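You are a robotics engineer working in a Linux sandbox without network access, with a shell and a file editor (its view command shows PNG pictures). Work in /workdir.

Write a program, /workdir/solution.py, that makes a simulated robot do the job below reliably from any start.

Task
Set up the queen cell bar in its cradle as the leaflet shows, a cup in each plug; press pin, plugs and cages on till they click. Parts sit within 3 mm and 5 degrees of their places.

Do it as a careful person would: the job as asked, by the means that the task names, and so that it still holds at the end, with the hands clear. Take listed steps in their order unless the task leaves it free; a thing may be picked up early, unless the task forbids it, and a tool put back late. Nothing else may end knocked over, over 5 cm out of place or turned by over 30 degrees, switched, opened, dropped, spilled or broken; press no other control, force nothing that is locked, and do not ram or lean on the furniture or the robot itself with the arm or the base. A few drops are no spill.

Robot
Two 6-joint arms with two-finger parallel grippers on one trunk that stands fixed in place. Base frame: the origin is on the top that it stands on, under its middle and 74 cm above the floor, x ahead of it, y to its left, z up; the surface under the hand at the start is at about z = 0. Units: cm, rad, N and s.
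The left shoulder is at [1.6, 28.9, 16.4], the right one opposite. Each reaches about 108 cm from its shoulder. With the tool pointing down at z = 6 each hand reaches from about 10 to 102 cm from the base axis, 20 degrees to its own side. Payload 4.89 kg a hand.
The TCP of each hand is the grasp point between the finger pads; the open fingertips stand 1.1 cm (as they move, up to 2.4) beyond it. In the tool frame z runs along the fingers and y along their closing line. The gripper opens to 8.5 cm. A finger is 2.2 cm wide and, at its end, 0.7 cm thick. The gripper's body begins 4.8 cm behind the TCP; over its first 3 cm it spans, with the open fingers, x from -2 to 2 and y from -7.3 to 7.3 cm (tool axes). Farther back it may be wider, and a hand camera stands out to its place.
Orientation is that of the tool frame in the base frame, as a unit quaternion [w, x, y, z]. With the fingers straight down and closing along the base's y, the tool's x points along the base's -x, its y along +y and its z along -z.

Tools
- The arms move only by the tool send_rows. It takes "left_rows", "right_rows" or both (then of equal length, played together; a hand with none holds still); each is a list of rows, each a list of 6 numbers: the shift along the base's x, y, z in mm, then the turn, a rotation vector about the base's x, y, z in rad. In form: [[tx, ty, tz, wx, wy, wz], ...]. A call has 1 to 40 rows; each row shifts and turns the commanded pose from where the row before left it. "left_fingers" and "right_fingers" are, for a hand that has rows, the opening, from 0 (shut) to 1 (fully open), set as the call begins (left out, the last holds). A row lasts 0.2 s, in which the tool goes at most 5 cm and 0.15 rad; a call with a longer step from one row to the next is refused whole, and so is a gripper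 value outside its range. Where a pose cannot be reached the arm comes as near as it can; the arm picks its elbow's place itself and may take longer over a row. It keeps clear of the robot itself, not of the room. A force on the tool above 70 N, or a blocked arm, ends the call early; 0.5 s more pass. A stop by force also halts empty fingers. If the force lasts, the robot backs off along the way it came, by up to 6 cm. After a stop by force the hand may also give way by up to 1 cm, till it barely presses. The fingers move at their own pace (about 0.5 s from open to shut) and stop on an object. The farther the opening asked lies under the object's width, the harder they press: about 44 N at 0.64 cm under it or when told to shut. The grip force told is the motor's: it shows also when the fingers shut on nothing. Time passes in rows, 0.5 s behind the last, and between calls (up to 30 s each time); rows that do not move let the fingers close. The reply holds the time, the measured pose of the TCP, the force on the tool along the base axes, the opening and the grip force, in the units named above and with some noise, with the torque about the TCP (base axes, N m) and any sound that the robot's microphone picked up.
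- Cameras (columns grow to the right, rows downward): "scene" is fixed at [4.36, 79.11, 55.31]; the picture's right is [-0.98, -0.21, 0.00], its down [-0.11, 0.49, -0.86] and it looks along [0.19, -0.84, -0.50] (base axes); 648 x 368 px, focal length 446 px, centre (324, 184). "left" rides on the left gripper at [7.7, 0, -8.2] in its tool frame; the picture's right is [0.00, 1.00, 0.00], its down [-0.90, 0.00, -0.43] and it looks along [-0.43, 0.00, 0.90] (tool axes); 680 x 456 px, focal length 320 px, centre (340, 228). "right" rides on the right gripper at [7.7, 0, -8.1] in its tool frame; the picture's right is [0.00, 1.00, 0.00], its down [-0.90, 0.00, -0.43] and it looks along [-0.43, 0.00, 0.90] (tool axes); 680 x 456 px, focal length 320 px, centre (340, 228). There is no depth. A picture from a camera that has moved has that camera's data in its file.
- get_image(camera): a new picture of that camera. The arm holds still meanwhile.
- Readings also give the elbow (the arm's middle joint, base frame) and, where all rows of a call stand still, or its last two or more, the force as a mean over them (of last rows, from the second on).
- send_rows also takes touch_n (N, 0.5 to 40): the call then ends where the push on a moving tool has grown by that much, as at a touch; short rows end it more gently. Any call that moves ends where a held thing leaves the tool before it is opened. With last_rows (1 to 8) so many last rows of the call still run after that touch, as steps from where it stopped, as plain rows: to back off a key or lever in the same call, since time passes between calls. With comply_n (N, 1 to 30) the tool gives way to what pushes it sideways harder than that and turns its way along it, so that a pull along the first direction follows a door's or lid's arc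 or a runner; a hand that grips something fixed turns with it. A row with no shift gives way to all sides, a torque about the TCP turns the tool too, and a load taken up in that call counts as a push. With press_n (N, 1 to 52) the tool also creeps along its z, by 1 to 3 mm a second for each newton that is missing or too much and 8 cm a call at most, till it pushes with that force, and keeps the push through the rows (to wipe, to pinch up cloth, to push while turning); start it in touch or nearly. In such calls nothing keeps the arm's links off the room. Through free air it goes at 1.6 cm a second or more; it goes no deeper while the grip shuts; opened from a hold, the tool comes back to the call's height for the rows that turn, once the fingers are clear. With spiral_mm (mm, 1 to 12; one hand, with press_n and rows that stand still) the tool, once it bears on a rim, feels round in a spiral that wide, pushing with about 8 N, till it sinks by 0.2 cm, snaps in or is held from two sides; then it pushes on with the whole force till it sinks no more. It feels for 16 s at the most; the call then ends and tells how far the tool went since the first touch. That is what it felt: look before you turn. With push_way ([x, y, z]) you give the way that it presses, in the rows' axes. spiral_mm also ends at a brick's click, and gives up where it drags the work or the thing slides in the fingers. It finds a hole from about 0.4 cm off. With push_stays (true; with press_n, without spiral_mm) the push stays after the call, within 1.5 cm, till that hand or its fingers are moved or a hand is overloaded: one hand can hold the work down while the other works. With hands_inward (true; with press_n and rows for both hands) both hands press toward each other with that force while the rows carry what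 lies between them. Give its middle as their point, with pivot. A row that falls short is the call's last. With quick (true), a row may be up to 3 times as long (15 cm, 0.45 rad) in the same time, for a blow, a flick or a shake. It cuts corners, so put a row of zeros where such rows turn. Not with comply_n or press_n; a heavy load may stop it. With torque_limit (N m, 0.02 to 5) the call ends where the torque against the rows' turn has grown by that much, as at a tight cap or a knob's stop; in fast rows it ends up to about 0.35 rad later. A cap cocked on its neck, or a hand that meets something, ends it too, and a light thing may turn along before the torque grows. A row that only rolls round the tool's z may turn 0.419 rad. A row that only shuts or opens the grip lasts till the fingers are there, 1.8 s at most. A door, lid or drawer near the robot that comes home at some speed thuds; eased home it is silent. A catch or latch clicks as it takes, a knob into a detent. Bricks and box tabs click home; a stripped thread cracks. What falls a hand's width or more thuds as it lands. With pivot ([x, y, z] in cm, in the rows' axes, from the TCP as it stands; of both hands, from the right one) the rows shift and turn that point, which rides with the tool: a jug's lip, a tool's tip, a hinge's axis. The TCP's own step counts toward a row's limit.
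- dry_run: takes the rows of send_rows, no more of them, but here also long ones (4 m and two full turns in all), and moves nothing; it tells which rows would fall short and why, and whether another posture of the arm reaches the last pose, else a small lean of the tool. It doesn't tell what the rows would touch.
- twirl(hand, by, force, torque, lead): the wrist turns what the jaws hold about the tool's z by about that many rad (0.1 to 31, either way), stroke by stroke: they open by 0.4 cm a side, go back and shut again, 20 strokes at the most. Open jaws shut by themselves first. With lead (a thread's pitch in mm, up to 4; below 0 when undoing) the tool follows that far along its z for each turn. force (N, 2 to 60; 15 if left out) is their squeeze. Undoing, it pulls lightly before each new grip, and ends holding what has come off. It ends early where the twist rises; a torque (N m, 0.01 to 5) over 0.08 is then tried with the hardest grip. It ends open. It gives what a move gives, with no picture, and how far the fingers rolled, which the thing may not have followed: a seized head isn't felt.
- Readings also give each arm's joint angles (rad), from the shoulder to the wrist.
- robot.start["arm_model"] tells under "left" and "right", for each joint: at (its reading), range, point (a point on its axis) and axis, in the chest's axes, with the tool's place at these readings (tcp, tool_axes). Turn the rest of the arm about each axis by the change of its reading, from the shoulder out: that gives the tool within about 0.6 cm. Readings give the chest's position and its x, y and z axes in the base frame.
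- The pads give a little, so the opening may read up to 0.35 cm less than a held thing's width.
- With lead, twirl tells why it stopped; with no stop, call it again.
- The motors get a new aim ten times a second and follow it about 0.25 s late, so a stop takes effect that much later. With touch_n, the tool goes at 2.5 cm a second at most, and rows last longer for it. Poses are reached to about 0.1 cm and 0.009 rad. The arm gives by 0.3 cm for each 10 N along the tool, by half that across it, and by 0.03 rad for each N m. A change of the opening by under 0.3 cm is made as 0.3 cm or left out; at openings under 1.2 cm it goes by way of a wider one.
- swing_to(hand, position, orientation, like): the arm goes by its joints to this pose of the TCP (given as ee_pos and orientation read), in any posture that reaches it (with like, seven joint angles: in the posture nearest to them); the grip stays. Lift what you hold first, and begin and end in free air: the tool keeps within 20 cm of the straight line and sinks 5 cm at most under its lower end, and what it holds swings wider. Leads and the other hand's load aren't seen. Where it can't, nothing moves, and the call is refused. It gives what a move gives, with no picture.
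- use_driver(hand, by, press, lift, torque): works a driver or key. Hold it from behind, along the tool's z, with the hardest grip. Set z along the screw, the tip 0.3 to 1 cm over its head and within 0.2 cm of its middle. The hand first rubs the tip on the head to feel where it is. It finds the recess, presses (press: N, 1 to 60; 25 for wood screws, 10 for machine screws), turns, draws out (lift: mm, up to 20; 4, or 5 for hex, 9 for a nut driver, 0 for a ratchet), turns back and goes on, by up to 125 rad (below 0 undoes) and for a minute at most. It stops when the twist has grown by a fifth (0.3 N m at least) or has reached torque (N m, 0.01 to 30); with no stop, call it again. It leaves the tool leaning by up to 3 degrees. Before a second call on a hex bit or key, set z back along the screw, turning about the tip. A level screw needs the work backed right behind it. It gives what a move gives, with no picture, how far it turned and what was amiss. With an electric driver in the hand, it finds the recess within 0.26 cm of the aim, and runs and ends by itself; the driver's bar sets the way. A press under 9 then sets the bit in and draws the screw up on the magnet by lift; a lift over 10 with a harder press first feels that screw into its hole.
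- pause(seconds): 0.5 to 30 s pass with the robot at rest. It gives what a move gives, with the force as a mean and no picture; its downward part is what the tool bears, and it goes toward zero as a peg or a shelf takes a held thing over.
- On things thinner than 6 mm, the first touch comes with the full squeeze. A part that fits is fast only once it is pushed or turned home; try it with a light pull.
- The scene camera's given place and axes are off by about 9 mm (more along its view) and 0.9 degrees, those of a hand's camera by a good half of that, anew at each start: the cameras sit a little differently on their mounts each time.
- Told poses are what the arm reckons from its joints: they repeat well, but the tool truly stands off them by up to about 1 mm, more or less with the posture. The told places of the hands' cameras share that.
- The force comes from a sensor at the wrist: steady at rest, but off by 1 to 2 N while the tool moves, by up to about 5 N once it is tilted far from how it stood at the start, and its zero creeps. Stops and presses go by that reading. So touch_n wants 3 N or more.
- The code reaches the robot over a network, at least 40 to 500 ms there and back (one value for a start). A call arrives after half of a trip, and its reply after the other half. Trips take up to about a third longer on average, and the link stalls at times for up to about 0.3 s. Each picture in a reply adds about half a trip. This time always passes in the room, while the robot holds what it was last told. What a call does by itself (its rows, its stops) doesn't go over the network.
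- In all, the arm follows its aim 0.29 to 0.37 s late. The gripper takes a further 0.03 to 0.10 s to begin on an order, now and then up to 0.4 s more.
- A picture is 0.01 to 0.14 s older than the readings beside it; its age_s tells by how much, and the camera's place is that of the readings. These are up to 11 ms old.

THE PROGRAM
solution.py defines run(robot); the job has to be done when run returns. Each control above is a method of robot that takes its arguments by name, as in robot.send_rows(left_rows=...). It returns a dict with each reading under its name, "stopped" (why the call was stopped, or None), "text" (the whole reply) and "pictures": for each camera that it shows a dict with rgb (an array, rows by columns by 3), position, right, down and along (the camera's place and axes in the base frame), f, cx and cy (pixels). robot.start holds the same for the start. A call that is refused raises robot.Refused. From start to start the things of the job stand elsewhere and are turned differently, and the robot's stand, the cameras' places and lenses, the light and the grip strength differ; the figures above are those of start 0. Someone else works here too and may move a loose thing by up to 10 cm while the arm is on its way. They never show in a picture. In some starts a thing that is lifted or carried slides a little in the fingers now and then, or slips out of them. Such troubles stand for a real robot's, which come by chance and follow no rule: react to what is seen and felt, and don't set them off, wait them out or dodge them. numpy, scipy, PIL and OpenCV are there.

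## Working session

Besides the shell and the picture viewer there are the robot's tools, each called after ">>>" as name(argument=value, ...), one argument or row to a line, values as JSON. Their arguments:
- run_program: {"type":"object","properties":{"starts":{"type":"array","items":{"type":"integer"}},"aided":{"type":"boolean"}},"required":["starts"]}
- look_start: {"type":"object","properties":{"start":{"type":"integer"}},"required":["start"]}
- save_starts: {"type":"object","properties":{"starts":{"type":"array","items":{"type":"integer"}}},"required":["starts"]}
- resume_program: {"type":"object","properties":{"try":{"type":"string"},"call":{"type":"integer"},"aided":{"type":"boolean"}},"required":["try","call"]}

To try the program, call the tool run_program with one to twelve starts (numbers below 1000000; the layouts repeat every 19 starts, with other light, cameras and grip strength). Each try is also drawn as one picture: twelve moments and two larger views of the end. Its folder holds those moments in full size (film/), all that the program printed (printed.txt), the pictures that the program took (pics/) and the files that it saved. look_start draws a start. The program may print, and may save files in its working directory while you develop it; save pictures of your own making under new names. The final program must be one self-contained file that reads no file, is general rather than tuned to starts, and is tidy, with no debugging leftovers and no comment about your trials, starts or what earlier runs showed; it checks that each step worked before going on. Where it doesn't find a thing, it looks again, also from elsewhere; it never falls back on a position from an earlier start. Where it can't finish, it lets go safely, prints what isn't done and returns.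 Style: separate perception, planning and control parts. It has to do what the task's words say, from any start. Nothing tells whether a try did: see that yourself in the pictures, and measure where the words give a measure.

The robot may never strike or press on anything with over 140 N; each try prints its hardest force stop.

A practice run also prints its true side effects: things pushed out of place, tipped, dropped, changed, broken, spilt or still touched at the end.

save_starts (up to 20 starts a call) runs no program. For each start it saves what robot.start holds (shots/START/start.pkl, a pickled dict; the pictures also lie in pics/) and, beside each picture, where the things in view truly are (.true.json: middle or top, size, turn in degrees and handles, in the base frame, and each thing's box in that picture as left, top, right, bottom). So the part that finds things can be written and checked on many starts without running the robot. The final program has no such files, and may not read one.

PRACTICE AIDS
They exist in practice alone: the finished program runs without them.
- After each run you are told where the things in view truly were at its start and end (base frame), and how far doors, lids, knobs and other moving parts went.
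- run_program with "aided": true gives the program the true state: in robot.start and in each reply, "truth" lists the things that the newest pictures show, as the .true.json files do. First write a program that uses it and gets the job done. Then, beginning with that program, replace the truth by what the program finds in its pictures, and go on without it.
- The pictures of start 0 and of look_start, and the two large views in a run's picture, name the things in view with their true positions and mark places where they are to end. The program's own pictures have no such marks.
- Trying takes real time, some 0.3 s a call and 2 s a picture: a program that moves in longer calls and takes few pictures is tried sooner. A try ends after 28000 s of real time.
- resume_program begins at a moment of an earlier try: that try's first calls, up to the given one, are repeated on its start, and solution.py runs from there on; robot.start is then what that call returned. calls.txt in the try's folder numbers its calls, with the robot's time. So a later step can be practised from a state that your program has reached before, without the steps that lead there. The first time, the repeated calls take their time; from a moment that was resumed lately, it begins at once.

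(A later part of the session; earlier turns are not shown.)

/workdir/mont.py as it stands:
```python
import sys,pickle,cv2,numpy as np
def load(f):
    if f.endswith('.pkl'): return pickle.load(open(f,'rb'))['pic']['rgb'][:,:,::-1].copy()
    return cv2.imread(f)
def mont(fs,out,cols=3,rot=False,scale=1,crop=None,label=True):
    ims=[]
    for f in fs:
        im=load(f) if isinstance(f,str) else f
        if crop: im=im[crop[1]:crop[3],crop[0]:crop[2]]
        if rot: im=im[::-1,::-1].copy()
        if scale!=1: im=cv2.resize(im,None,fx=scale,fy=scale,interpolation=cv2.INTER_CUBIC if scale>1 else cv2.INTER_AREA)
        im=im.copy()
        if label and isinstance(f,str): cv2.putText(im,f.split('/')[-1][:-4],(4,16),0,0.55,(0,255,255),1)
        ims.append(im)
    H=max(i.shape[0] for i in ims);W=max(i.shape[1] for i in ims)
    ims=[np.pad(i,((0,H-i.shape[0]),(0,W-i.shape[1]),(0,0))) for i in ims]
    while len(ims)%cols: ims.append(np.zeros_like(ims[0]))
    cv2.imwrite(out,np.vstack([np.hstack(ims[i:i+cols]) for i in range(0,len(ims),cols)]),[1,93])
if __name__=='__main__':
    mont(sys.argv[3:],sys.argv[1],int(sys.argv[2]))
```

```bash
cd /workdir; python3 -c "
import pickle,numpy as np,re
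np.set_printoptions(suppress=True,precision=2,linewidth=200)
D=pickle.load(open('runs/010_start0/dry.pkl','rb'))
for key in (0,1):
  S=sorted([d for d in D if d[4]==key],key=lambda d:min(d[2].values()))
  print(' '.join(f\"{min(d[2].values()):.1f}{min(d[2],key=d[2].get)[:3]}{'.' if 'every' in d[3] else '*'+('b' if 'body' in d[3] else 'o' if 'other arm' in d[3] else 'x')}\" for d in S))
  for d in [d for d in S if 'every' not in d[3]][-6:]: print(d[0],d[1],{k:round(float(v),1) for k,v in d[2].items()},d[3][30:150])
from mont import *
d='runs/010_start0/'
mont([d+f'{n}.pkl' for n in ['pole0','pole1','sc']],'v/a.jpg',3,scale=.9)"
```

```text
-2.0h_s*b -1.3h_s*b -1.2h_s*b -1.2h_s*b -1.2h_s*b -1.0h_s*b -0.7h_s*b -0.7h_s*b -0.4h_s*b -0.3h_s*b -0.1h_s*b 0.1h_s*b 0.1h_s*b 0.2h_s*b 0.4h_s*b 0.6h_c*b 0.7h_s*b 0.8h_s*b 1.0h_s*b 1.1h_f. 1.2h_c. 1.3h_s*b 1.4h_s*b 1.6h_s*b 2.0w_c*b 2.1w_c*b 2.1w_c*b 2.1h_s. 2.2h_s. 2.2w_c*b 2.2w_c*b 2.2h_f. 2.2h_c*b 2.3w_c*b 2.3w_c*b 2.3h_s*b 2.4h_s. 2.4w_c*b 2.4w_c*b 2.4w_c*b 2.5w_c*b 2.5w_c. 2.6w_c*b 2.6h_s. 2.7w_c*b 2.7w_c*b 2.7w_c*b 2.8h_f. 2.8w_c*b 2.8w_c*b 2.8w_c*b 2.8w_c*b 2.8h_s. 2.9h_s. 2.9h_s. 2.9w_c. 2.9h_f. 3.0h_s. 3.0w_c. 3.0h_f. 3.1h_s. 3.1h_s. 3.1w_c. 3.2w_c. 3.3w_c. 3.3w_c. 3.3h_f. 3.5w_c. 3.5h_s. 3.5w_c. 3.6h_c. 3.6w_c. 3.6w_c. 3.6h_c. 3.6h_f. 3.6w_c. 3.7h_s. 3.7w_c. 3.7w_c. 3.7w_c. 3.8w_c. 3.8w_c. 3.8h_f. 3.8w_c. 3.9w_c. 3.9w_c. 3.9w_c. 3.9w_c. 3.9h_s. 4.0w_c. 4.0w_c. 4.0w_c. 4.1w_c. 4.1w_c. 4.1h_s. 4.1w_c. 4.2w_c. 4.2h_f. 4.2w_c. 4.3w_c. 4.3h_f*b 4.3w_c. 4.4h_s. 4.5w_c. 4.5w_c. 4.5h_s. 4.5w_c. 4.5w_c. 4.6w_c. 4.6w_c. 4.6w_c. 4.7h_s. 4.7w_c. 4.7h_f. 4.7h_f. 4.7w_c. 4.7w_c. 4.8w_c. 4.8w_c. 4.8w_c. 4.8h_s. 4.8h_s. 4.8w_c. 4.8w_c. 4.9h_s. 4.9w_c. 4.9h_c. 4.9w_c. 4.9w_c. 4.9w_c.
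[ 27.01 -42.61   2.7 ] [0.49 0.   0.17] {'h_column': 5.6, 'h_shoulder': 2.8, 'h_upper': 4.0, 'h_fore': 10.5, 'w_column': 2.7, 'w_shoulder': 3.9, 'w_upper': 3.9, 'other': 20.4} ow 16 (row 16: the arm would meet the robot's body; short by 0.5 cm and 0.0 rad; no clear posture reaches the last pose 
[ 28.3  -31.52   2.7 ] [-2.05  0.    0.  ] {'h_column': 12.1, 'h_shoulder': 7.2, 'h_upper': 8.3, 'h_fore': 10.9, 'w_column': 2.8, 'w_shoulder': 4.0, 'w_upper': 4.0, 'other': 33.6} ow 25 (row 25: the arm would meet the robot's body; short by 0.5 cm and 0.0 rad; no clear posture reaches the last pose 
[ 23.89 -52.41   2.7 ] [1.58 0.   0.16] {'h_column': 7.4, 'h_shoulder': 6.2, 'h_upper': 7.5, 'h_fore': 9.8, 'w_column': 2.8, 'w_shoulder': 4.0, 'w_upper': 4.0, 'other': 20.3} ow 20 (row 20: the arm would meet the robot's body; short by 0.4 cm and 0.0 rad; no clear posture reaches the last pose 
[ 19.28 -11.87   2.7 ] [ 0.21 -0.58  0.  ] {'h_column': 15.9, 'h_shoulder': 12.6, 'h_upper': 13.6, 'h_fore': 7.7, 'w_column': 2.8, 'w_shoulder': 4.0, 'w_upper': 4.0, 'other': 28.2} ow 17 (row 17: the arm would meet the robot's body; short by 0.6 cm and 0.0 rad; no clear posture reaches the last pose 
[ 28.52 -31.93   2.7 ] [-1.55  0.    0.  ] {'h_column': 10.1, 'h_shoulder': 7.1, 'h_upper': 8.1, 'h_fore': 10.9, 'w_column': 2.8, 'w_shoulder': 4.1, 'w_upper': 4.0, 'other': 33.3} ow 20 (row 20: the arm would meet the robot's body; short by 0.4 cm and 0.0 rad; no clear posture reaches the last pose 
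[ 13.19 -11.13   2.7 ] [-0.76 -0.63  0.43] {'h_column': 14.0, 'h_shoulder': 12.1, 'h_upper': 13.5, 'h_fore': 4.3, 'w_column': 5.5, 'w_shoulder': 6.7, 'w_upper': 6.5, 'other': 27.0} ow 20 (row 20: the arm would meet the robot's body; short by 0.6 cm and 0.0 rad; no clear posture reaches the last pose 
-2.9oth*o -2.9oth*o -2.9oth*o -2.7oth*o -2.7oth*o -2.6oth*o -2.6oth*b -2.2oth*o -2.0oth*o -1.9oth*o -1.9oth*o -1.8oth*o -1.7oth*o -1.6oth*o -1.6oth*o -1.5oth*b -1.5oth*b -1.4oth*o -1.3oth*o -1.2oth*o -1.0oth*o -0.9oth*o -0.8oth*o -0.7oth*o -0.6oth*b -0.1oth*b 0.4oth*o 0.4oth*o 0.4oth. 0.4oth*b 0.4oth*b 0.4oth. 0.5oth. 0.6oth*o 0.6oth*b 0.9oth*b 1.3oth. 1.9oth. 1.9oth*b 1.9oth. 2.0oth. 2.1oth. 2.1oth. 2.1oth. 2.3oth. 2.4oth. 2.4oth. 2.5oth. 2.6oth. 2.8oth. 2.8oth. 2.8oth. 3.3oth*b 3.4oth. 3.4oth. 3.4oth. 3.7oth. 3.7oth. 3.8oth. 3.8oth. 4.0oth. 4.1oth. 4.1oth. 4.1oth. 4.3oth. 4.6oth. 4.7oth. 4.7oth. 4.7oth. 5.0oth.
[15.79 36.29  2.7 ] [ 1.76 -0.41  0.31] {'h_column': 41.2, 'h_shoulder': 39.5, 'h_upper': 37.4, 'h_fore': 10.8, 'w_column': 36.5, 'w_shoulder': 37.7, 'w_upper': 27.6, 'other': 0.4} ow 20, 21, 22, 23 (row 20: the arm would meet the robot's body; short by 0.9 cm and 0.0 rad; no clear posture reaches th
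[ 9.4  28.73  2.7 ] [1.45 0.   0.  ] {'h_column': 41.2, 'h_shoulder': 39.5, 'h_upper': 37.4, 'h_fore': 10.8, 'w_column': 36.5, 'w_shoulder': 37.7, 'w_upper': 27.6, 'other': 0.6} ow 19, 20, 21, 22 (row 19: the arm would meet the other arm; short by 1.4 cm and 0.0 rad; no clear posture reaches the l
[22.46 48.93  2.7 ] [-0.44 -0.01  0.26] {'h_column': 41.2, 'h_shoulder': 39.5, 'h_upper': 37.4, 'h_fore': 10.6, 'w_column': 36.5, 'w_shoulder': 37.7, 'w_upper': 27.6, 'other': 0.6} ow 23, 24, 25, 26, 27 (row 23: the arm would meet the robot's body; short by 1.0 cm and 0.017 rad; no clear posture reac
[18.18 32.02  2.7 ] [1.11 0.   0.  ] {'h_column': 41.2, 'h_shoulder': 39.5, 'h_upper': 37.4, 'h_fore': 10.8, 'w_column': 36.5, 'w_shoulder': 37.7, 'w_upper': 27.6, 'other': 0.9} ow 21 (row 21: the arm would meet the robot's body; short by 0.5 cm and 0.0 rad; no clear posture reaches the last pose 
[21.88 48.86  2.7 ] [ 1.72 -0.79  0.01] {'h_column': 41.2, 'h_shoulder': 39.5, 'h_upper': 37.4, 'h_fore': 10.0, 'w_column': 36.5, 'w_shoulder': 37.7, 'w_upper': 27.6, 'other': 1.9} ow 27 (row 27: the arm would meet the robot's body; short by 0.4 cm and 0.0 rad; no clear posture reaches the last pose 
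[23.17 43.29  2.7 ] [2.78 0.1  0.  ] {'h_column': 41.2, 'h_shoulder': 39.5, 'h_upper': 37.4, 'h_fore': 9.0, 'w_column': 36.5, 'w_shoulder': 37.7, 'w_upper': 27.6, 'other': 3.3} ow 28, 29, 30, 31, 32 (row 28: the arm would meet the robot's body; short by 0.9 cm and 0.07 rad; no clear posture reach
```

View /workdir/v/a.jpg

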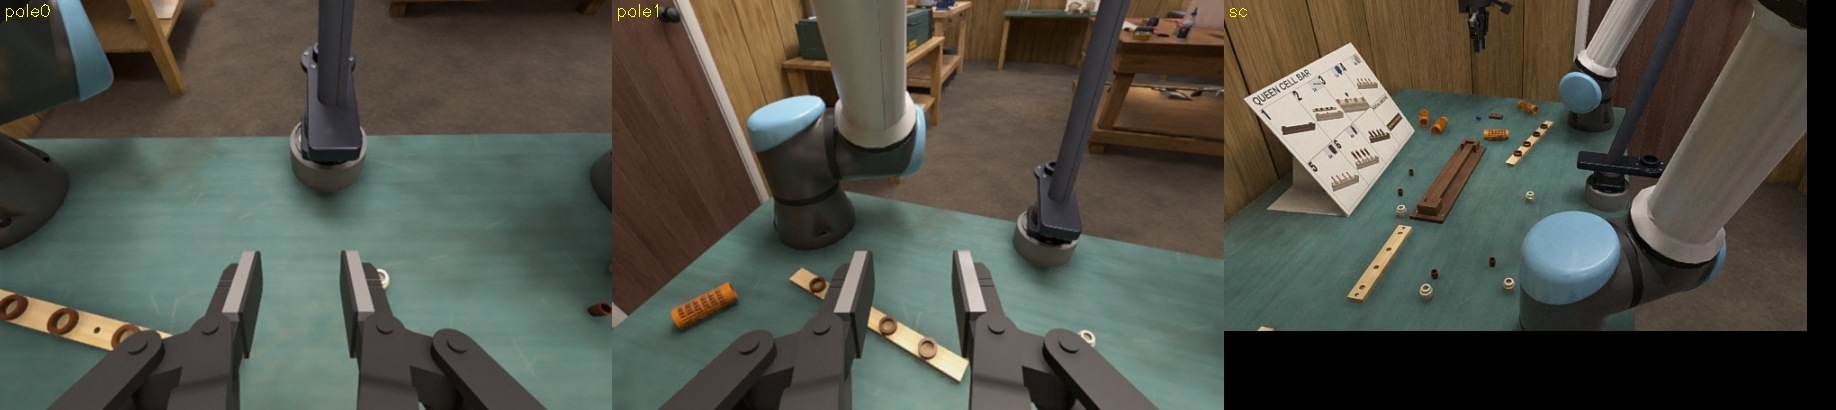

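```bash
cd /workdir; ls; ls src runs; cat src/a_head.py; cat src/c_kin.py
```

```text
__pycache__
cal0.npy
core0.py
dev.py
fit_cradle.py
fit_cradle2.py
fit_fing.py
fit_parts.py
lib0.py
lib1.py
mont.py
pics
runs
shots
solution.py
src
start0
t1.py
v
runs:
002_start7
003_start0
004_start0
005_start0
006_start0
007_start0
008_start0
009_start0
010_start0

src:
a_head.py
c_kin.py
"""Sets up the queen cell bar: bar into the cradle, then pin, plugs, cups and cages.

Lengths are in cm, angles in rad, forces in N.  The file has five parts:
shapes (what the things and the hand look like), perception (pictures to
poses), planning (grasps and paths that touch nothing), control (the arms)
and the job itself.
"""
import itertools
from dataclasses import dataclass, field

import cv2
import numpy as np
from scipy.optimize import least_squares
from scipy.spatial import cKDTree
from scipy.spatial.transform import Rotation

# =============================================================================
# Shapes
# =============================================================================

UP = np.array([0.0, 0.0, 1.0])
TOOL_DOWN = np.diag([-1.0, 1.0, -1.0])


def turn(vector):
    return Rotation.from_rotvec(vector).as_matrix()


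def unit(vector):
    return vector / (np.linalg.norm(vector, axis=-1, keepdims=True) + 1e-12)


def wrap(angle):
    return (angle + np.pi) % (2 * np.pi) - np.pi


def heading(yaw):
    return np.array([np.cos(yaw), np.sin(yaw), 0.0])


def tool_axes(yaw, tilt=0.0, roll=0.0):
    """Tool orientation; a positive tilt raises the camera's side of the hand."""
    return Rotation.from_euler("ZYX", [yaw, tilt, roll]).as_matrix() @ TOOL_DOWN


def tool_angles(axes):
    return Rotation.from_matrix(axes @ TOOL_DOWN).as_euler("ZYX")


@dataclass(eq=False)
class Pose:
    p: np.ndarray
    R: np.ndarray

    def __matmul__(self, other):
        return Pose(self.p + self.R @ other.p, self.R @ other.R)

    def inverse(self):
        return Pose(-self.R.T @ self.p, self.R.T)

    def apply(self, points):
        return points @ self.R.T + self.p

    def shifted(self, shift):
        return Pose(self.p + shift, self.R)

    @property
    def axis(self):
        return self.R[:, 2]

    @property
    def yaw(self):
        return np.arctan2(self.R[1, 0], self.R[0, 0])


def level_pose(x, y, z, yaw=0.0):
    return Pose(np.array([x, y, z], float), turn(UP * yaw))


def axis_pose(foot, axis):
    """Pose of a round part from the middle of its foot and its axis."""
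    z = unit(np.asarray(axis, float))
    y = unit(np.cross(UP, z)) if abs(z[2]) < 0.999 else unit(np.cross(z, [1.0, 0.0, 0.0]))
    return Pose(np.asarray(foot, float), np.column_stack([np.cross(y, z), y, z]))


def circle(radius, z, count, x=0.0):
    """Points and tangents of a level circle."""
    a = (np.arange(count) + 0.5) * 2 * np.pi / count
    c, s = np.cos(a), np.sin(a)
    return np.column_stack([x + radius * c, radius * s, np.full(count, z)]), np.column_stack([-s, c, 0 * c])


def segment(a, b, count):
    """Points and tangents of a straight edge, without its ends."""
    a, b = np.array(a, float), np.array(b, float)
    t = 0.05 + 0.9 * (np.arange(count)[:, None] + 0.5) / count
    return a + t * (b - a), np.tile(unit(b - a), (count, 1))


def joined(edges):
    return np.vstack([e[0] for e in edges]), np.vstack([e[1] for e in edges])


def box_corners(box):
    return np.array(list(itertools.product(*zip(*box))), float)


def box_edges(box, counts):
    corners = box_corners(box)
    return [segment(a, b, counts[int(np.argmax(a != b))])
            for a, b in itertools.combinations(corners, 2) if np.sum(a != b) == 1]


def box_cloud(box, pitch=0.4):
    """Points on the top and the sides of a box."""
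    lo, hi = np.array(box, float)
    grid = np.meshgrid(*[np.linspace(a, b, int((b - a) / pitch) + 2) for a, b in zip(lo, hi)])
    points = np.column_stack([g.ravel() for g in grid])
    return points[(points == hi).any(1) | (points[:, :2] == lo[:2]).any(1)]


def behind_boxes(points, eye, boxes):
    rays = eye - points
    rays[np.abs(rays) < 1e-9] = 1e-9
    hidden = np.zeros(len(points), bool)
    for lo, hi in boxes:
        a, b = (np.add(lo, 0.02) - points) / rays, (np.subtract(hi, 0.02) - points) / rays
        enter, leave = np.minimum(a, b).max(1), np.maximum(a, b).min(1)
        hidden |= (enter < leave) & (leave > 0)
    return hidden


def fingertip(opening):
    """How far the fingertips stand beyond the TCP; the fingers swing on parallel links."""
    return np.sqrt(5.7 ** 2 - (0.5 * opening - 0.65) ** 2) - 3.32


PAD_HALF_WIDTH = 1.1
FULL_OPENING = 8.5
CAMERA_MOUNT = Pose(np.array([7.7, 0.0, -8.1]), Rotation.from_euler("zyx", [np.pi / 2, -0.445, 0]).as_matrix())


def hand_spheres(opening):
    """Rows of x, y, z, radius in the tool frame: (the two pads, the rest of the hand)."""
    tip, gap = fingertip(opening), opening / 2
    pads, rest = [], []
    for side in (1, -1):
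        pads += [(x, side * (gap + y), tip, 0.0) for x in (-1.1, 0, 1.1) for y in (0, 0.72)]
        pads += [(x, side * (gap + 0.36), tip - z, 0.37) for x in (-0.75, 0, 0.75) for z in (0.37, 1, 1.7, 2.5, 3.3)]
        pads += [(x, side * (gap + y), tip - z, 0.55) for x in (-0.3, 0.3) for y, z in ((0.7, 1.5), (0.9, 2.4), (1, 3.3))]
        joint, knuckle = np.array([gap + 1.5, tip - 4.8]), np.array([5.8, -7.4])
        for y, z in np.linspace(joint, knuckle, 4):
            rest += [(x, side * y, z, 1.5) for x in (-0.5, 0.5)]
        rest += [(0, side * 2.6, -6.9, 2.2), (0, side * 4.2, -9.2, 2.2)]
    rest += [(0, 0, -6.9, 2.2), (0, 0, -10.6, 4.0), (0, 0, -13.0, 4.2)]
    rest += [(8.4, 0, -9.6, 2.3), (5.3, 0, -11.3, 1.6), (-4.0, 0, -9.4, 1.9), (-4.0, 0, -11.6, 1.9)]
    return np.array(pads), np.array(rest)


# =============================================================================
# Planning
# =============================================================================

class Kinematics:
    """Closed-form model of one arm, elbow up.  The left arm mirrors the right one."""

    UPPER, FORE, OFFSET, WRIST, TOOL = 42.5, 39.22, 13.4, 10.0, 24.2

    def __init__(self, model, chest):
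        base = np.add(model["point"][0], chest)
        self.base = base
        self.mirror = np.array([1.0, -np.sign(base[1]), 1.0])
        limits = np.delete(np.array(model["range"]), 2, axis=0)
        self.low, self.high = limits[:, 0] + 0.06, limits[:, 1] - 0.06
        self.low[2] = 0.3

    def solve(self, p, R):
        """Joint angles for rows of poses, whether they exist, and the arm's spheres by link."""
        base = self.base * self.mirror
        x, z = R[:, :, 0] * self.mirror, R[:, :, 2] * self.mirror
        centre = p * self.mirror - self.TOOL * z
        d = centre - base
        radius = np.hypot(d[:, 0], d[:, 1])
        q1 = np.arctan2(d[:, 1], d[:, 0]) - np.arcsin(np.minimum(self.OFFSET / radius, 1))
        out = np.column_stack([np.cos(q1), np.sin(q1), 0 * q1])
        side = np.cross(UP, out)
        link = unit(np.cross(z, side))
        wrist = centre - self.WRIST * link - self.OFFSET * side
        ahead, height = ((wrist - base) * out).sum(1), wrist[:, 2] - base[2]
        bend = (ahead ** 2 + height ** 2 - self.UPPER ** 2 - self.FORE ** 2) / (2 * self.UPPER * self.FORE)
        q3 = np.arccos(np.clip(bend, -1, 1))
        q2 = np.arctan2(ahead, height) - np.arctan2(self.FORE * np.sin(q3), self.UPPER + self.FORE * np.cos(q3))
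        q4 = q2 + q3 + np.arctan2(link[:, 2], (link * out).sum(1))
        q5 = np.arccos(np.clip((z * side).sum(1), -1, 1))
        q6 = np.arctan2((np.cross(x, link) * z).sum(1), -(link * x).sum(1))
        q = np.column_stack([q1, q2, q3, q4, q5, q6])
        exists = (radius > self.OFFSET + 2) & (np.abs(bend) < 1) & (np.sin(q5) > 0.25)
        exists &= ((q > self.low) & (q < self.high)).all(1)
        elbow = base + self.UPPER * (np.sin(q2)[:, None] * out + np.cos(q2)[:, None] * UP)
        root = base + 0 * out

        def capsule(a, b, size, count):
            points = np.linspace(a, b, count, axis=1) * self.mirror
            return np.concatenate([points, np.full(points.shape[:2] + (1,), size)], axis=2)

        links = {
            "column": capsule(root - 14 * UP, root, 7.6, 3),
            "shoulder": capsule(root + 4 * side, root + 15.5 * side, 6.4, 4),
            "upper": capsule(root + 13.8 * side, elbow + 13.8 * side, 5.3, 11),
            "elbow": capsule(elbow + 15.5 * side, elbow + 0.7 * side, 6.4, 4),
            "fore": capsule(elbow + 0.7 * side, wrist + 0.7 * side, 4.6, 12),
            "wrist": np.concatenate([capsule(wrist - side, wrist + 13.4 * side, 4.6, 5),
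                                     capsule(centre - 7 * link, centre + link, 4.4, 3),
                                     capsule(centre - 2.5 * z, centre + 8 * z, 4.4, 4)], axis=1),
            "cuff": capsule(wrist + 0.7 * side, wrist + 0.7 * side, 7.2, 1),
        }
        return q, exists, links

    def pose_at(self, q1, q2, q3):
        """The tool's pose, pointing down, at these angles of the first three joints."""
        out = heading(q1)
        ahead = self.UPPER * np.sin(q2) + self.FORE * np.sin(q2 + q3) + self.WRIST
        height = self.UPPER * np.cos(q2) + self.FORE * np.cos(q2 + q3) - self.TOOL
        p = self.base + (ahead * out + self.OFFSET * np.cross(UP, out) + height * UP) * self.mirror
        return Pose(p, tool_axes(q1 * self.mirror[1]))


def gap_between(a, b):
    """Least distance, for each pose, between spheres a (poses, n, 4) and b (poses or 1, m, 4)."""
    d = np.linalg.norm(a[:, :, None, :3] - b[:, None, :, :3], axis=3)
    return (d - a[:, :, None, 3] - b[:, None, :, 3]).min((1, 2))


def carried(spheres, p, R):
    """Spheres of the tool frame in the base frame, for rows of poses."""
    centres = np.einsum("nij,mj->nmi", R, spheres[:, :3]) + p[:, None]
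    return np.concatenate([centres, np.broadcast_to(spheres[:, 3:], centres.shape[:2] + (1,))], axis=2)
```

```bash
cd /workdir; cat lib0.py lib1.py; cat dev.py; cat mont.py; cat shots/0/pics/000_scene.true.json | head -80
```

```text
import numpy as np, pickle, os, time
from scipy.spatial.transform import Rotation as Rot
DOWN=np.array([[-1,0,0],[0,1,0],[0,0,-1.]])
def Rz(a): return Rot.from_rotvec([0,0,a]).as_matrix()
def Ry(a): return Rot.from_rotvec([0,a,0]).as_matrix()
def Rx(a): return Rot.from_rotvec([a,0,0]).as_matrix()
class Rb:
    def __init__(s,robot):
        s.r=robot; s.last=robot.start; s.n=0
    def pose(s,h):
        q=s.last[h+'_orientation']
        return np.array(s.last[h+'_ee_pos'],float),Rot.from_quat([q[1],q[2],q[3],q[0]]).as_matrix()
    def move(s,h,p,R=None,step=4.0,fingers=None,settle=0,**kw):
        p0,R0=s.pose(h)
        if R is None: R=R0
        d=np.array(p,float)-p0; w=Rot.from_matrix(R@R0.T).as_rotvec()
        n=int(max(1,np.ceil(np.linalg.norm(d)/step),np.ceil(np.linalg.norm(w)/0.14)))
        rows=[list(d*10/n)+list(w/n)]*n+[[0]*6]*settle
        for i in range(0,len(rows),40):
            a={h+'_rows':[[float(x) for x in r] for r in rows[i:i+40]]}
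            if fingers is not None: a[h+'_fingers']=fingers
            s.last=s.r.send_rows(**a,**kw)
            if s.last['stopped']: print('STOP',s.last['stopped']); break
        return s.last
    def shot(s,c,name):
        r=s.r.get_image(camera=c)
        pic=r['pictures'][c]
        pickle.dump(dict(pic=pic,last={k:v for k,v in r.items() if k!='pictures'}),open(name+'.pkl','wb'))
        return pic
    def cam_at(s,h,target,R,dist):
        c=np.array([7.7,0,-8.2]); al=np.array([-0.43,0,0.903])
        p=np.array(target)-R@al*dist-R@c
        return s.move(h,p,R)
from lib0 import *
np.set_printoptions(suppress=True,linewidth=150,precision=2)
def tip(w): return 1.1+np.sqrt(5.7**2-(3.6-(8.5-w)/2)**2)-4.419
def ori(yaw,tilt=0): return Rz(yaw)@Ry(tilt)@DOWN
class H:
    def __init__(s,robot,h): s.r=robot; s.h=h; s.last=robot.start
    def pose(s):
        q=s.last[s.h+'_orientation']
        return np.array(s.last[s.h+'_ee_pos'],float),Rot.from_quat([q[1],q[2],q[3],q[0]]).as_matrix()
    def send(s,rows,w=None,**kw):
        a={s.h+'_rows':[[float(x) for x in r] for r in rows]}
        if w is not None: a[s.h+'_fingers']=float(w/8.5)
        s.last=s.r.send_rows(**a,**kw); return s.last
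    def go(s,p,R=None,step=4,settle=1,w=None,**kw):
        p0,R0=s.pose(); R=R0 if R is None else R
        d=np.array(p,float)-p0; r=Rot.from_matrix(R@R0.T).as_rotvec()
        n=int(max(1,np.ceil(np.linalg.norm(d)/step),np.ceil(np.linalg.norm(r)/0.14)))
        rows=[np.r_[d*10/n,r/n]]*n+[[0]*6]*settle
        for i in range(0,len(rows),40):
            s.send(rows[i:i+40],w,**kw)
            if s.last['stopped']: break
    def exact(s,p,R,n=3):
        for i in range(n):
            s.go(p,R); p0,R0=s.pose()
            if np.linalg.norm(p0-p)<.025: break
        print('  exact',i,(p0-p)*10,Rot.from_matrix(R0@R.T).as_rotvec()*1000)
    def rel(s,d,**kw): 
        n=int(np.ceil(np.linalg.norm(d)/kw.pop('step',4))); s.send([np.r_[np.array(d)*10/n,0,0,0]]*n+[[0]*6]*kw.pop('settle',2),**kw)
    def grip(s,w): s.send([[0]*6]*3,w)
    def rep(s,tag):
        r=s.last; h=s.h
        ex={k:v for k,v in r.items() if not k.startswith(('left_','right_','chest','left joints','right joints')) and k not in('text','truth','pictures') and v is not None}
        print(tag,r[h+'_ee_pos'],'F',r[h+'_ft_force'],'T',r[h+'_torque'],'w',r[h+'_opening'],r[h+'_grasp_force'],ex)
    def shot(s,name,c=None):
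        c=c or s.h; r=s.r.get_image(camera=c); s.truth=r.get('truth')
        pickle.dump(dict(pic=r['pictures'][c],last={k:v for k,v in s.last.items() if k!='pictures'},truth=s.truth),open(name+'.pkl','wb'))
    def tr(s,name,near,d=6):
        for t in s.truth or []:
            if t['name']==name and np.linalg.norm(np.array(t['centre'][:2])-near[:2])<d: print('   truth',t['name'],t['centre'],t['yaw'],t['tilt'],t['foot_top_z'])
import numpy as np, cv2, pickle
from scipy.spatial.transform import Rotation as Rot
from scipy.optimize import least_squares
def rv(w): return Rot.from_rotvec(w).as_matrix()
class V:
    def __init__(s,f,hand=None):
        p=pickle.load(open(f,'rb'))['pic'] if isinstance(f,str) else f
        s.rgb=p['rgb']; s.f=p['f']; s.c=np.array([p['cx'],p['cy']])-0.5
        R=np.array([p['right'],p['down'],p['along']]).T; u,_,vt=np.linalg.svd(R); s.R0=u@vt; s.p0=np.array(p['position'])
        s.im=cv2.GaussianBlur(s.rgb.astype(np.float32),(0,0),0.6); s.hand=hand
        s.set(np.zeros(6))
        m=np.zeros(s.rgb.shape[:2],np.uint8)
        cv2.fillPoly(m,[np.array([[0,400],[100,365],[170,290],[200,280],[240,285],[240,350],[190,456],[0,456]]),np.array([[680,400],[580,365],[510,290],[480,280],[440,285],[440,350],[490,456],[680,456]])],1)
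        s.mask=m
    def set(s,c):
        s.R=s.R0@rv(c[:3]); s.p=s.p0+s.R0@c[3:6]; s.k=c[6] if len(c)>6 else 0; s.df=c[7] if len(c)>7 else 0
    def proj(s,X):
        q=(X-s.p)@s.R; n=q[...,:2]/q[...,2:]
        return n*(1+s.k*(n**2).sum(-1,keepdims=True))*(s.f+s.df)+s.c
    def back(s,uv,z):
        d=s.R@np.append((np.array(uv)-s.c)/s.f,1); return s.p+d*(z-s.p[2])/d[2]
    def search(s,X,T,L,usemask=True):
        p=s.proj(X); t=s.proj(X+T*0.01)-p; t/=np.linalg.norm(t,axis=1,keepdims=True)+1e-12; n=np.c_[-t[:,1],t[:,0]]
        o=np.arange(-L-1,L+1.01,0.5)
        prof=0
        for a in (-1,0,1):
            g=(p[:,None]+o[None,:,None]*n[:,None]+a*t[:,None]).astype(np.float32)
            prof=prof+cv2.remap(s.im,g[...,0],g[...,1],cv2.INTER_LINEAR,borderMode=cv2.BORDER_REPLICATE)/3
        gr=np.linalg.norm(prof[:,2:]-prof[:,:-2],axis=2); oo=o[1:-1]
        pk=(gr[:,1:-1]>=gr[:,2:])&(gr[:,1:-1]>=gr[:,:-2])
        sc=gr[:,1:-1]*pk*np.exp(-(oo[1:-1]/L)**2)
        i=sc.argmax(1)+1; r=np.arange(len(p)); a,b,c=gr[r,i-1],gr[r,i],gr[r,i+1]
        d=oo[i]+0.25*(a-c)/np.minimum(a-2*b+c,-1e-6)
        ok=(sc.max(1)>3)&(p[:,0]>3)&(p[:,0]<676)&(p[:,1]>3)&(p[:,1]<452)&(((X-s.p)@s.R)[:,2]>1)
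        pi=np.clip(p.round().astype(int),0,[679,455])
        if usemask: ok&=s.mask[pi[:,1],pi[:,0]]==0
        return p+n*d[:,None],n,ok,b
def box_edges(lo,hi,ns):
    P=[];T=[]
    for ax in range(3):
        o=[a for a in range(3) if a!=ax]; t=(np.arange(ns[ax])+.5)/ns[ax]*.9+.05
        for i in (lo,hi):
            for j in (lo,hi):
                p=np.zeros((len(t),3)); p[:,ax]=lo[ax]+t*(hi[ax]-lo[ax]); p[:,o[0]]=i[o[0]]; p[:,o[1]]=j[o[1]]
                P.append(p); T.append(np.tile(np.eye(3)[ax],(len(t),1)))
    return np.vstack(P),np.vstack(T)
def hidden(P,eye,boxes,eps=0.02):
    d=eye-P; h=np.zeros(len(P),bool)
    for lo,hi in boxes:
        a=(np.array(lo)+eps-P)/d; b=(np.array(hi)-eps-P)/d
        t0=np.minimum(a,b).max(1); t1=np.maximum(a,b).min(1); h|=(t0<t1)&(t1>0)
    return h
def draw(v,pts,s=3,crop=None,col=(0,255,255)):
    im=v.rgb[:,:,::-1]
    x0,y0,x1,y1=crop or (0,0,680,456)
    im=cv2.resize(im[y0:y1,x0:x1],None,fx=s,fy=s,interpolation=cv2.INTER_CUBIC)
    for p in pts:
        if np.all(np.isfinite(p)) and abs(p).max()<3000: cv2.circle(im,(int((p[0]-x0+.5)*s),int((p[1]-y0+.5)*s)),1,col,-1)
    return im
def rev_pts(cyls,bore,eye,na=36,nl=6):
    """cyls: (r0,r1,z0,z1); bore: (r,z0,z1); returns keys for points"""
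    P=[];T=[]; a=(np.arange(na)+.5)*2*np.pi/na; c,s=np.cos(a),np.sin(a)
    def circ(r,z): P.append(np.c_[r*c,r*s,z+0*c]); T.append(np.c_[-s,c,0*c])
    d=np.hypot(eye[0],eye[1]); ph=np.arctan2(eye[1],eye[0]); t=(np.arange(nl)+.5)/nl
    for r0,r1,z0,z1 in cyls:
        circ(r0,z0); circ(r1,z1)
        for sg in (1,-1):
            b=ph+sg*np.arccos(min(1,r0/d)); r=r0+(r1-r0)*t
            P.append(np.c_[r*np.cos(b),r*np.sin(b),z0+(z1-z0)*t]); T.append(np.tile([0,0,1.],(nl,1)))
    if bore: circ(bore[0],bore[1])
    return np.vstack(P),np.vstack(T)
def rev_vis(P,cyls,eye):
    d=eye-P; d/=np.linalg.norm(d,axis=1,keepdims=True); Q=P[:,None]+d[:,None]*np.geomspace(.03,8,50)[None,:,None]
    r=np.hypot(Q[...,0],Q[...,1]); h=np.zeros(len(P),bool)
    for r0,r1,z0,z1 in cyls:
        h|=((Q[...,2]>z0-.002)&(Q[...,2]<z1-.005)&(r<r0+(r1-r0)*(Q[...,2]-z0)/(z1-z0)-.012)).any(1)
    return ~h
import sys,pickle,cv2,numpy as np
def load(f):
    if f.endswith('.pkl'): return pickle.load(open(f,'rb'))['pic']['rgb'][:,:,::-1].copy()
    return cv2.imread(f)
def mont(fs,out,cols=3,rot=False,scale=1,crop=None,label=True):
    ims=[]
    for f in fs:
        im=load(f) if isinstance(f,str) else f
        if crop: im=im[crop[1]:crop[3],crop[0]:crop[2]]
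        if rot: im=im[::-1,::-1].copy()
        if scale!=1: im=cv2.resize(im,None,fx=scale,fy=scale,interpolation=cv2.INTER_CUBIC if scale>1 else cv2.INTER_AREA)
        im=im.copy()
        if label and isinstance(f,str): cv2.putText(im,f.split('/')[-1][:-4],(4,16),0,0.55,(0,255,255),1)
        ims.append(im)
    H=max(i.shape[0] for i in ims);W=max(i.shape[1] for i in ims)
    ims=[np.pad(i,((0,H-i.shape[0]),(0,W-i.shape[1]),(0,0))) for i in ims]
    while len(ims)%cols: ims.append(np.zeros_like(ims[0]))
    cv2.imwrite(out,np.vstack([np.hstack(ims[i:i+cols]) for i in range(0,len(ims),cols)]),[1,93])
if __name__=='__main__':
    mont(sys.argv[3:],sys.argv[1],int(sys.argv[2]))
{"time_s": 0.0, "things": [{"name": "cell bar", "centre": [21.9, -23.5, 0.9], "size": [29.0, 2.5, 1.8], "yaw": 77.0, "tilt": 0, "foot_top_z": [0.0, 1.8], "box": [313, 134, 366, 186]}, {"name": "cell cup", "centre": [48.3, 0.6, 0.9], "size": [1.2, 1.2, 1.7], "yaw": -151.0, "tilt": 0, "foot_top_z": [0.0, 1.7], "box": [205, 188, 211, 196]}, {"name": "cell cup", "centre": [47.1, 9.3, 0.9], "size": [1.2, 1.2, 1.7], "yaw": 25.0, "tilt": 0, "foot_top_z": [0.0, 1.7], "box": [193, 209, 199, 219]}, {"name": "cell cup", "centre": [20.2, 26.3, 0.9], "size": [1.2, 1.2, 1.7], "yaw": -109.0, "tilt": 0, "foot_top_z": [0.0, 1.7], "box": [294, 285, 302, 297]}, {"name": "cell cup", "centre": [29.5, 31.5, 0.9], "size": [1.2, 1.2, 1.7], "yaw": 136.0, "tilt": 0, "foot_top_z": [0.0, 1.7], "box": [230, 299, 238, 311]}, {"name": "cup plug", "centre": [17.1, 4.7, 1.1], "size": [2.1, 2.1, 2.2], "yaw": 133.0, "tilt": 0, "foot_top_z": [0.0, 2.2], "box": [335, 213, 345, 225]}, {"name": "queen cage", "centre": [51.1, -25.8, 1.5], "size": [3.0, 3.0, 7.2], "yaw": -92.0, "tilt": 91, "foot_top_z": [-0.1, 3.0], "box": [230, 130, 249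, 150]}, {"name": "cup plug", "centre": [29.3, 35.8, 1.1], "size": [2.1, 2.1, 2.2], "yaw": -63.0, "tilt": 0, "foot_top_z": [0.0, 2.2], "box": [218, 316, 232, 333]}, {"name": "queen cage", "centre": [32.6, -23.8, 1.5], "size": [3.0, 3.0, 7.2], "yaw": -165.0, "tilt": 91, "foot_top_z": [-0.1, 3.0], "box": [289, 144, 316, 156]}, {"name": "cup plug", "centre": [15.9, 31.4, 1.1], "size": [2.1, 2.1, 2.2], "yaw": 176.0, "tilt": 0, "foot_top_z": [0.0, 2.2], "box": [310, 309, 323, 326]}, {"name": "queen cage", "centre": [58.0, -29.9, 1.5], "size": [3.0, 3.0, 7.2], "yaw": -69.0, "tilt": 91, "foot_top_z": [-0.1, 3.0], "box": [217, 122, 228, 141]}, {"name": "cup plug", "centre": [43.4, 16.0, 1.1], "size": [2.1, 2.1, 2.2], "yaw": -178.0, "tilt": 0, "foot_top_z": [0.0, 2.2], "box": [192, 228, 203, 241]}, {"name": "queen cage", "centre": [27.4, -46.1, 1.5], "size": [3.0, 3.0, 7.2], "yaw": -34.0, "tilt": 91, "foot_top_z": [-0.1, 3.0], "box": [326, 112, 349, 127]}, {"name": "year pin", "centre": [41.7, -35.8, 0.8], "size": [1.6, 1.6, 2.0], "yaw": -63.0, "tilt": 90, "foot_top_z": [0.0, 1.6], "box": [280, 128, 286, 134]}, {"name": "leaflet", "centre": [65.7, -0.8, 13.3], "size": [42.0, 19.3, 26.5], "yaw": -85.0, "tilt": 0, "foot_top_z": [0.0, 26.5], "box": [21, 54, 212, 242]}]}
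```

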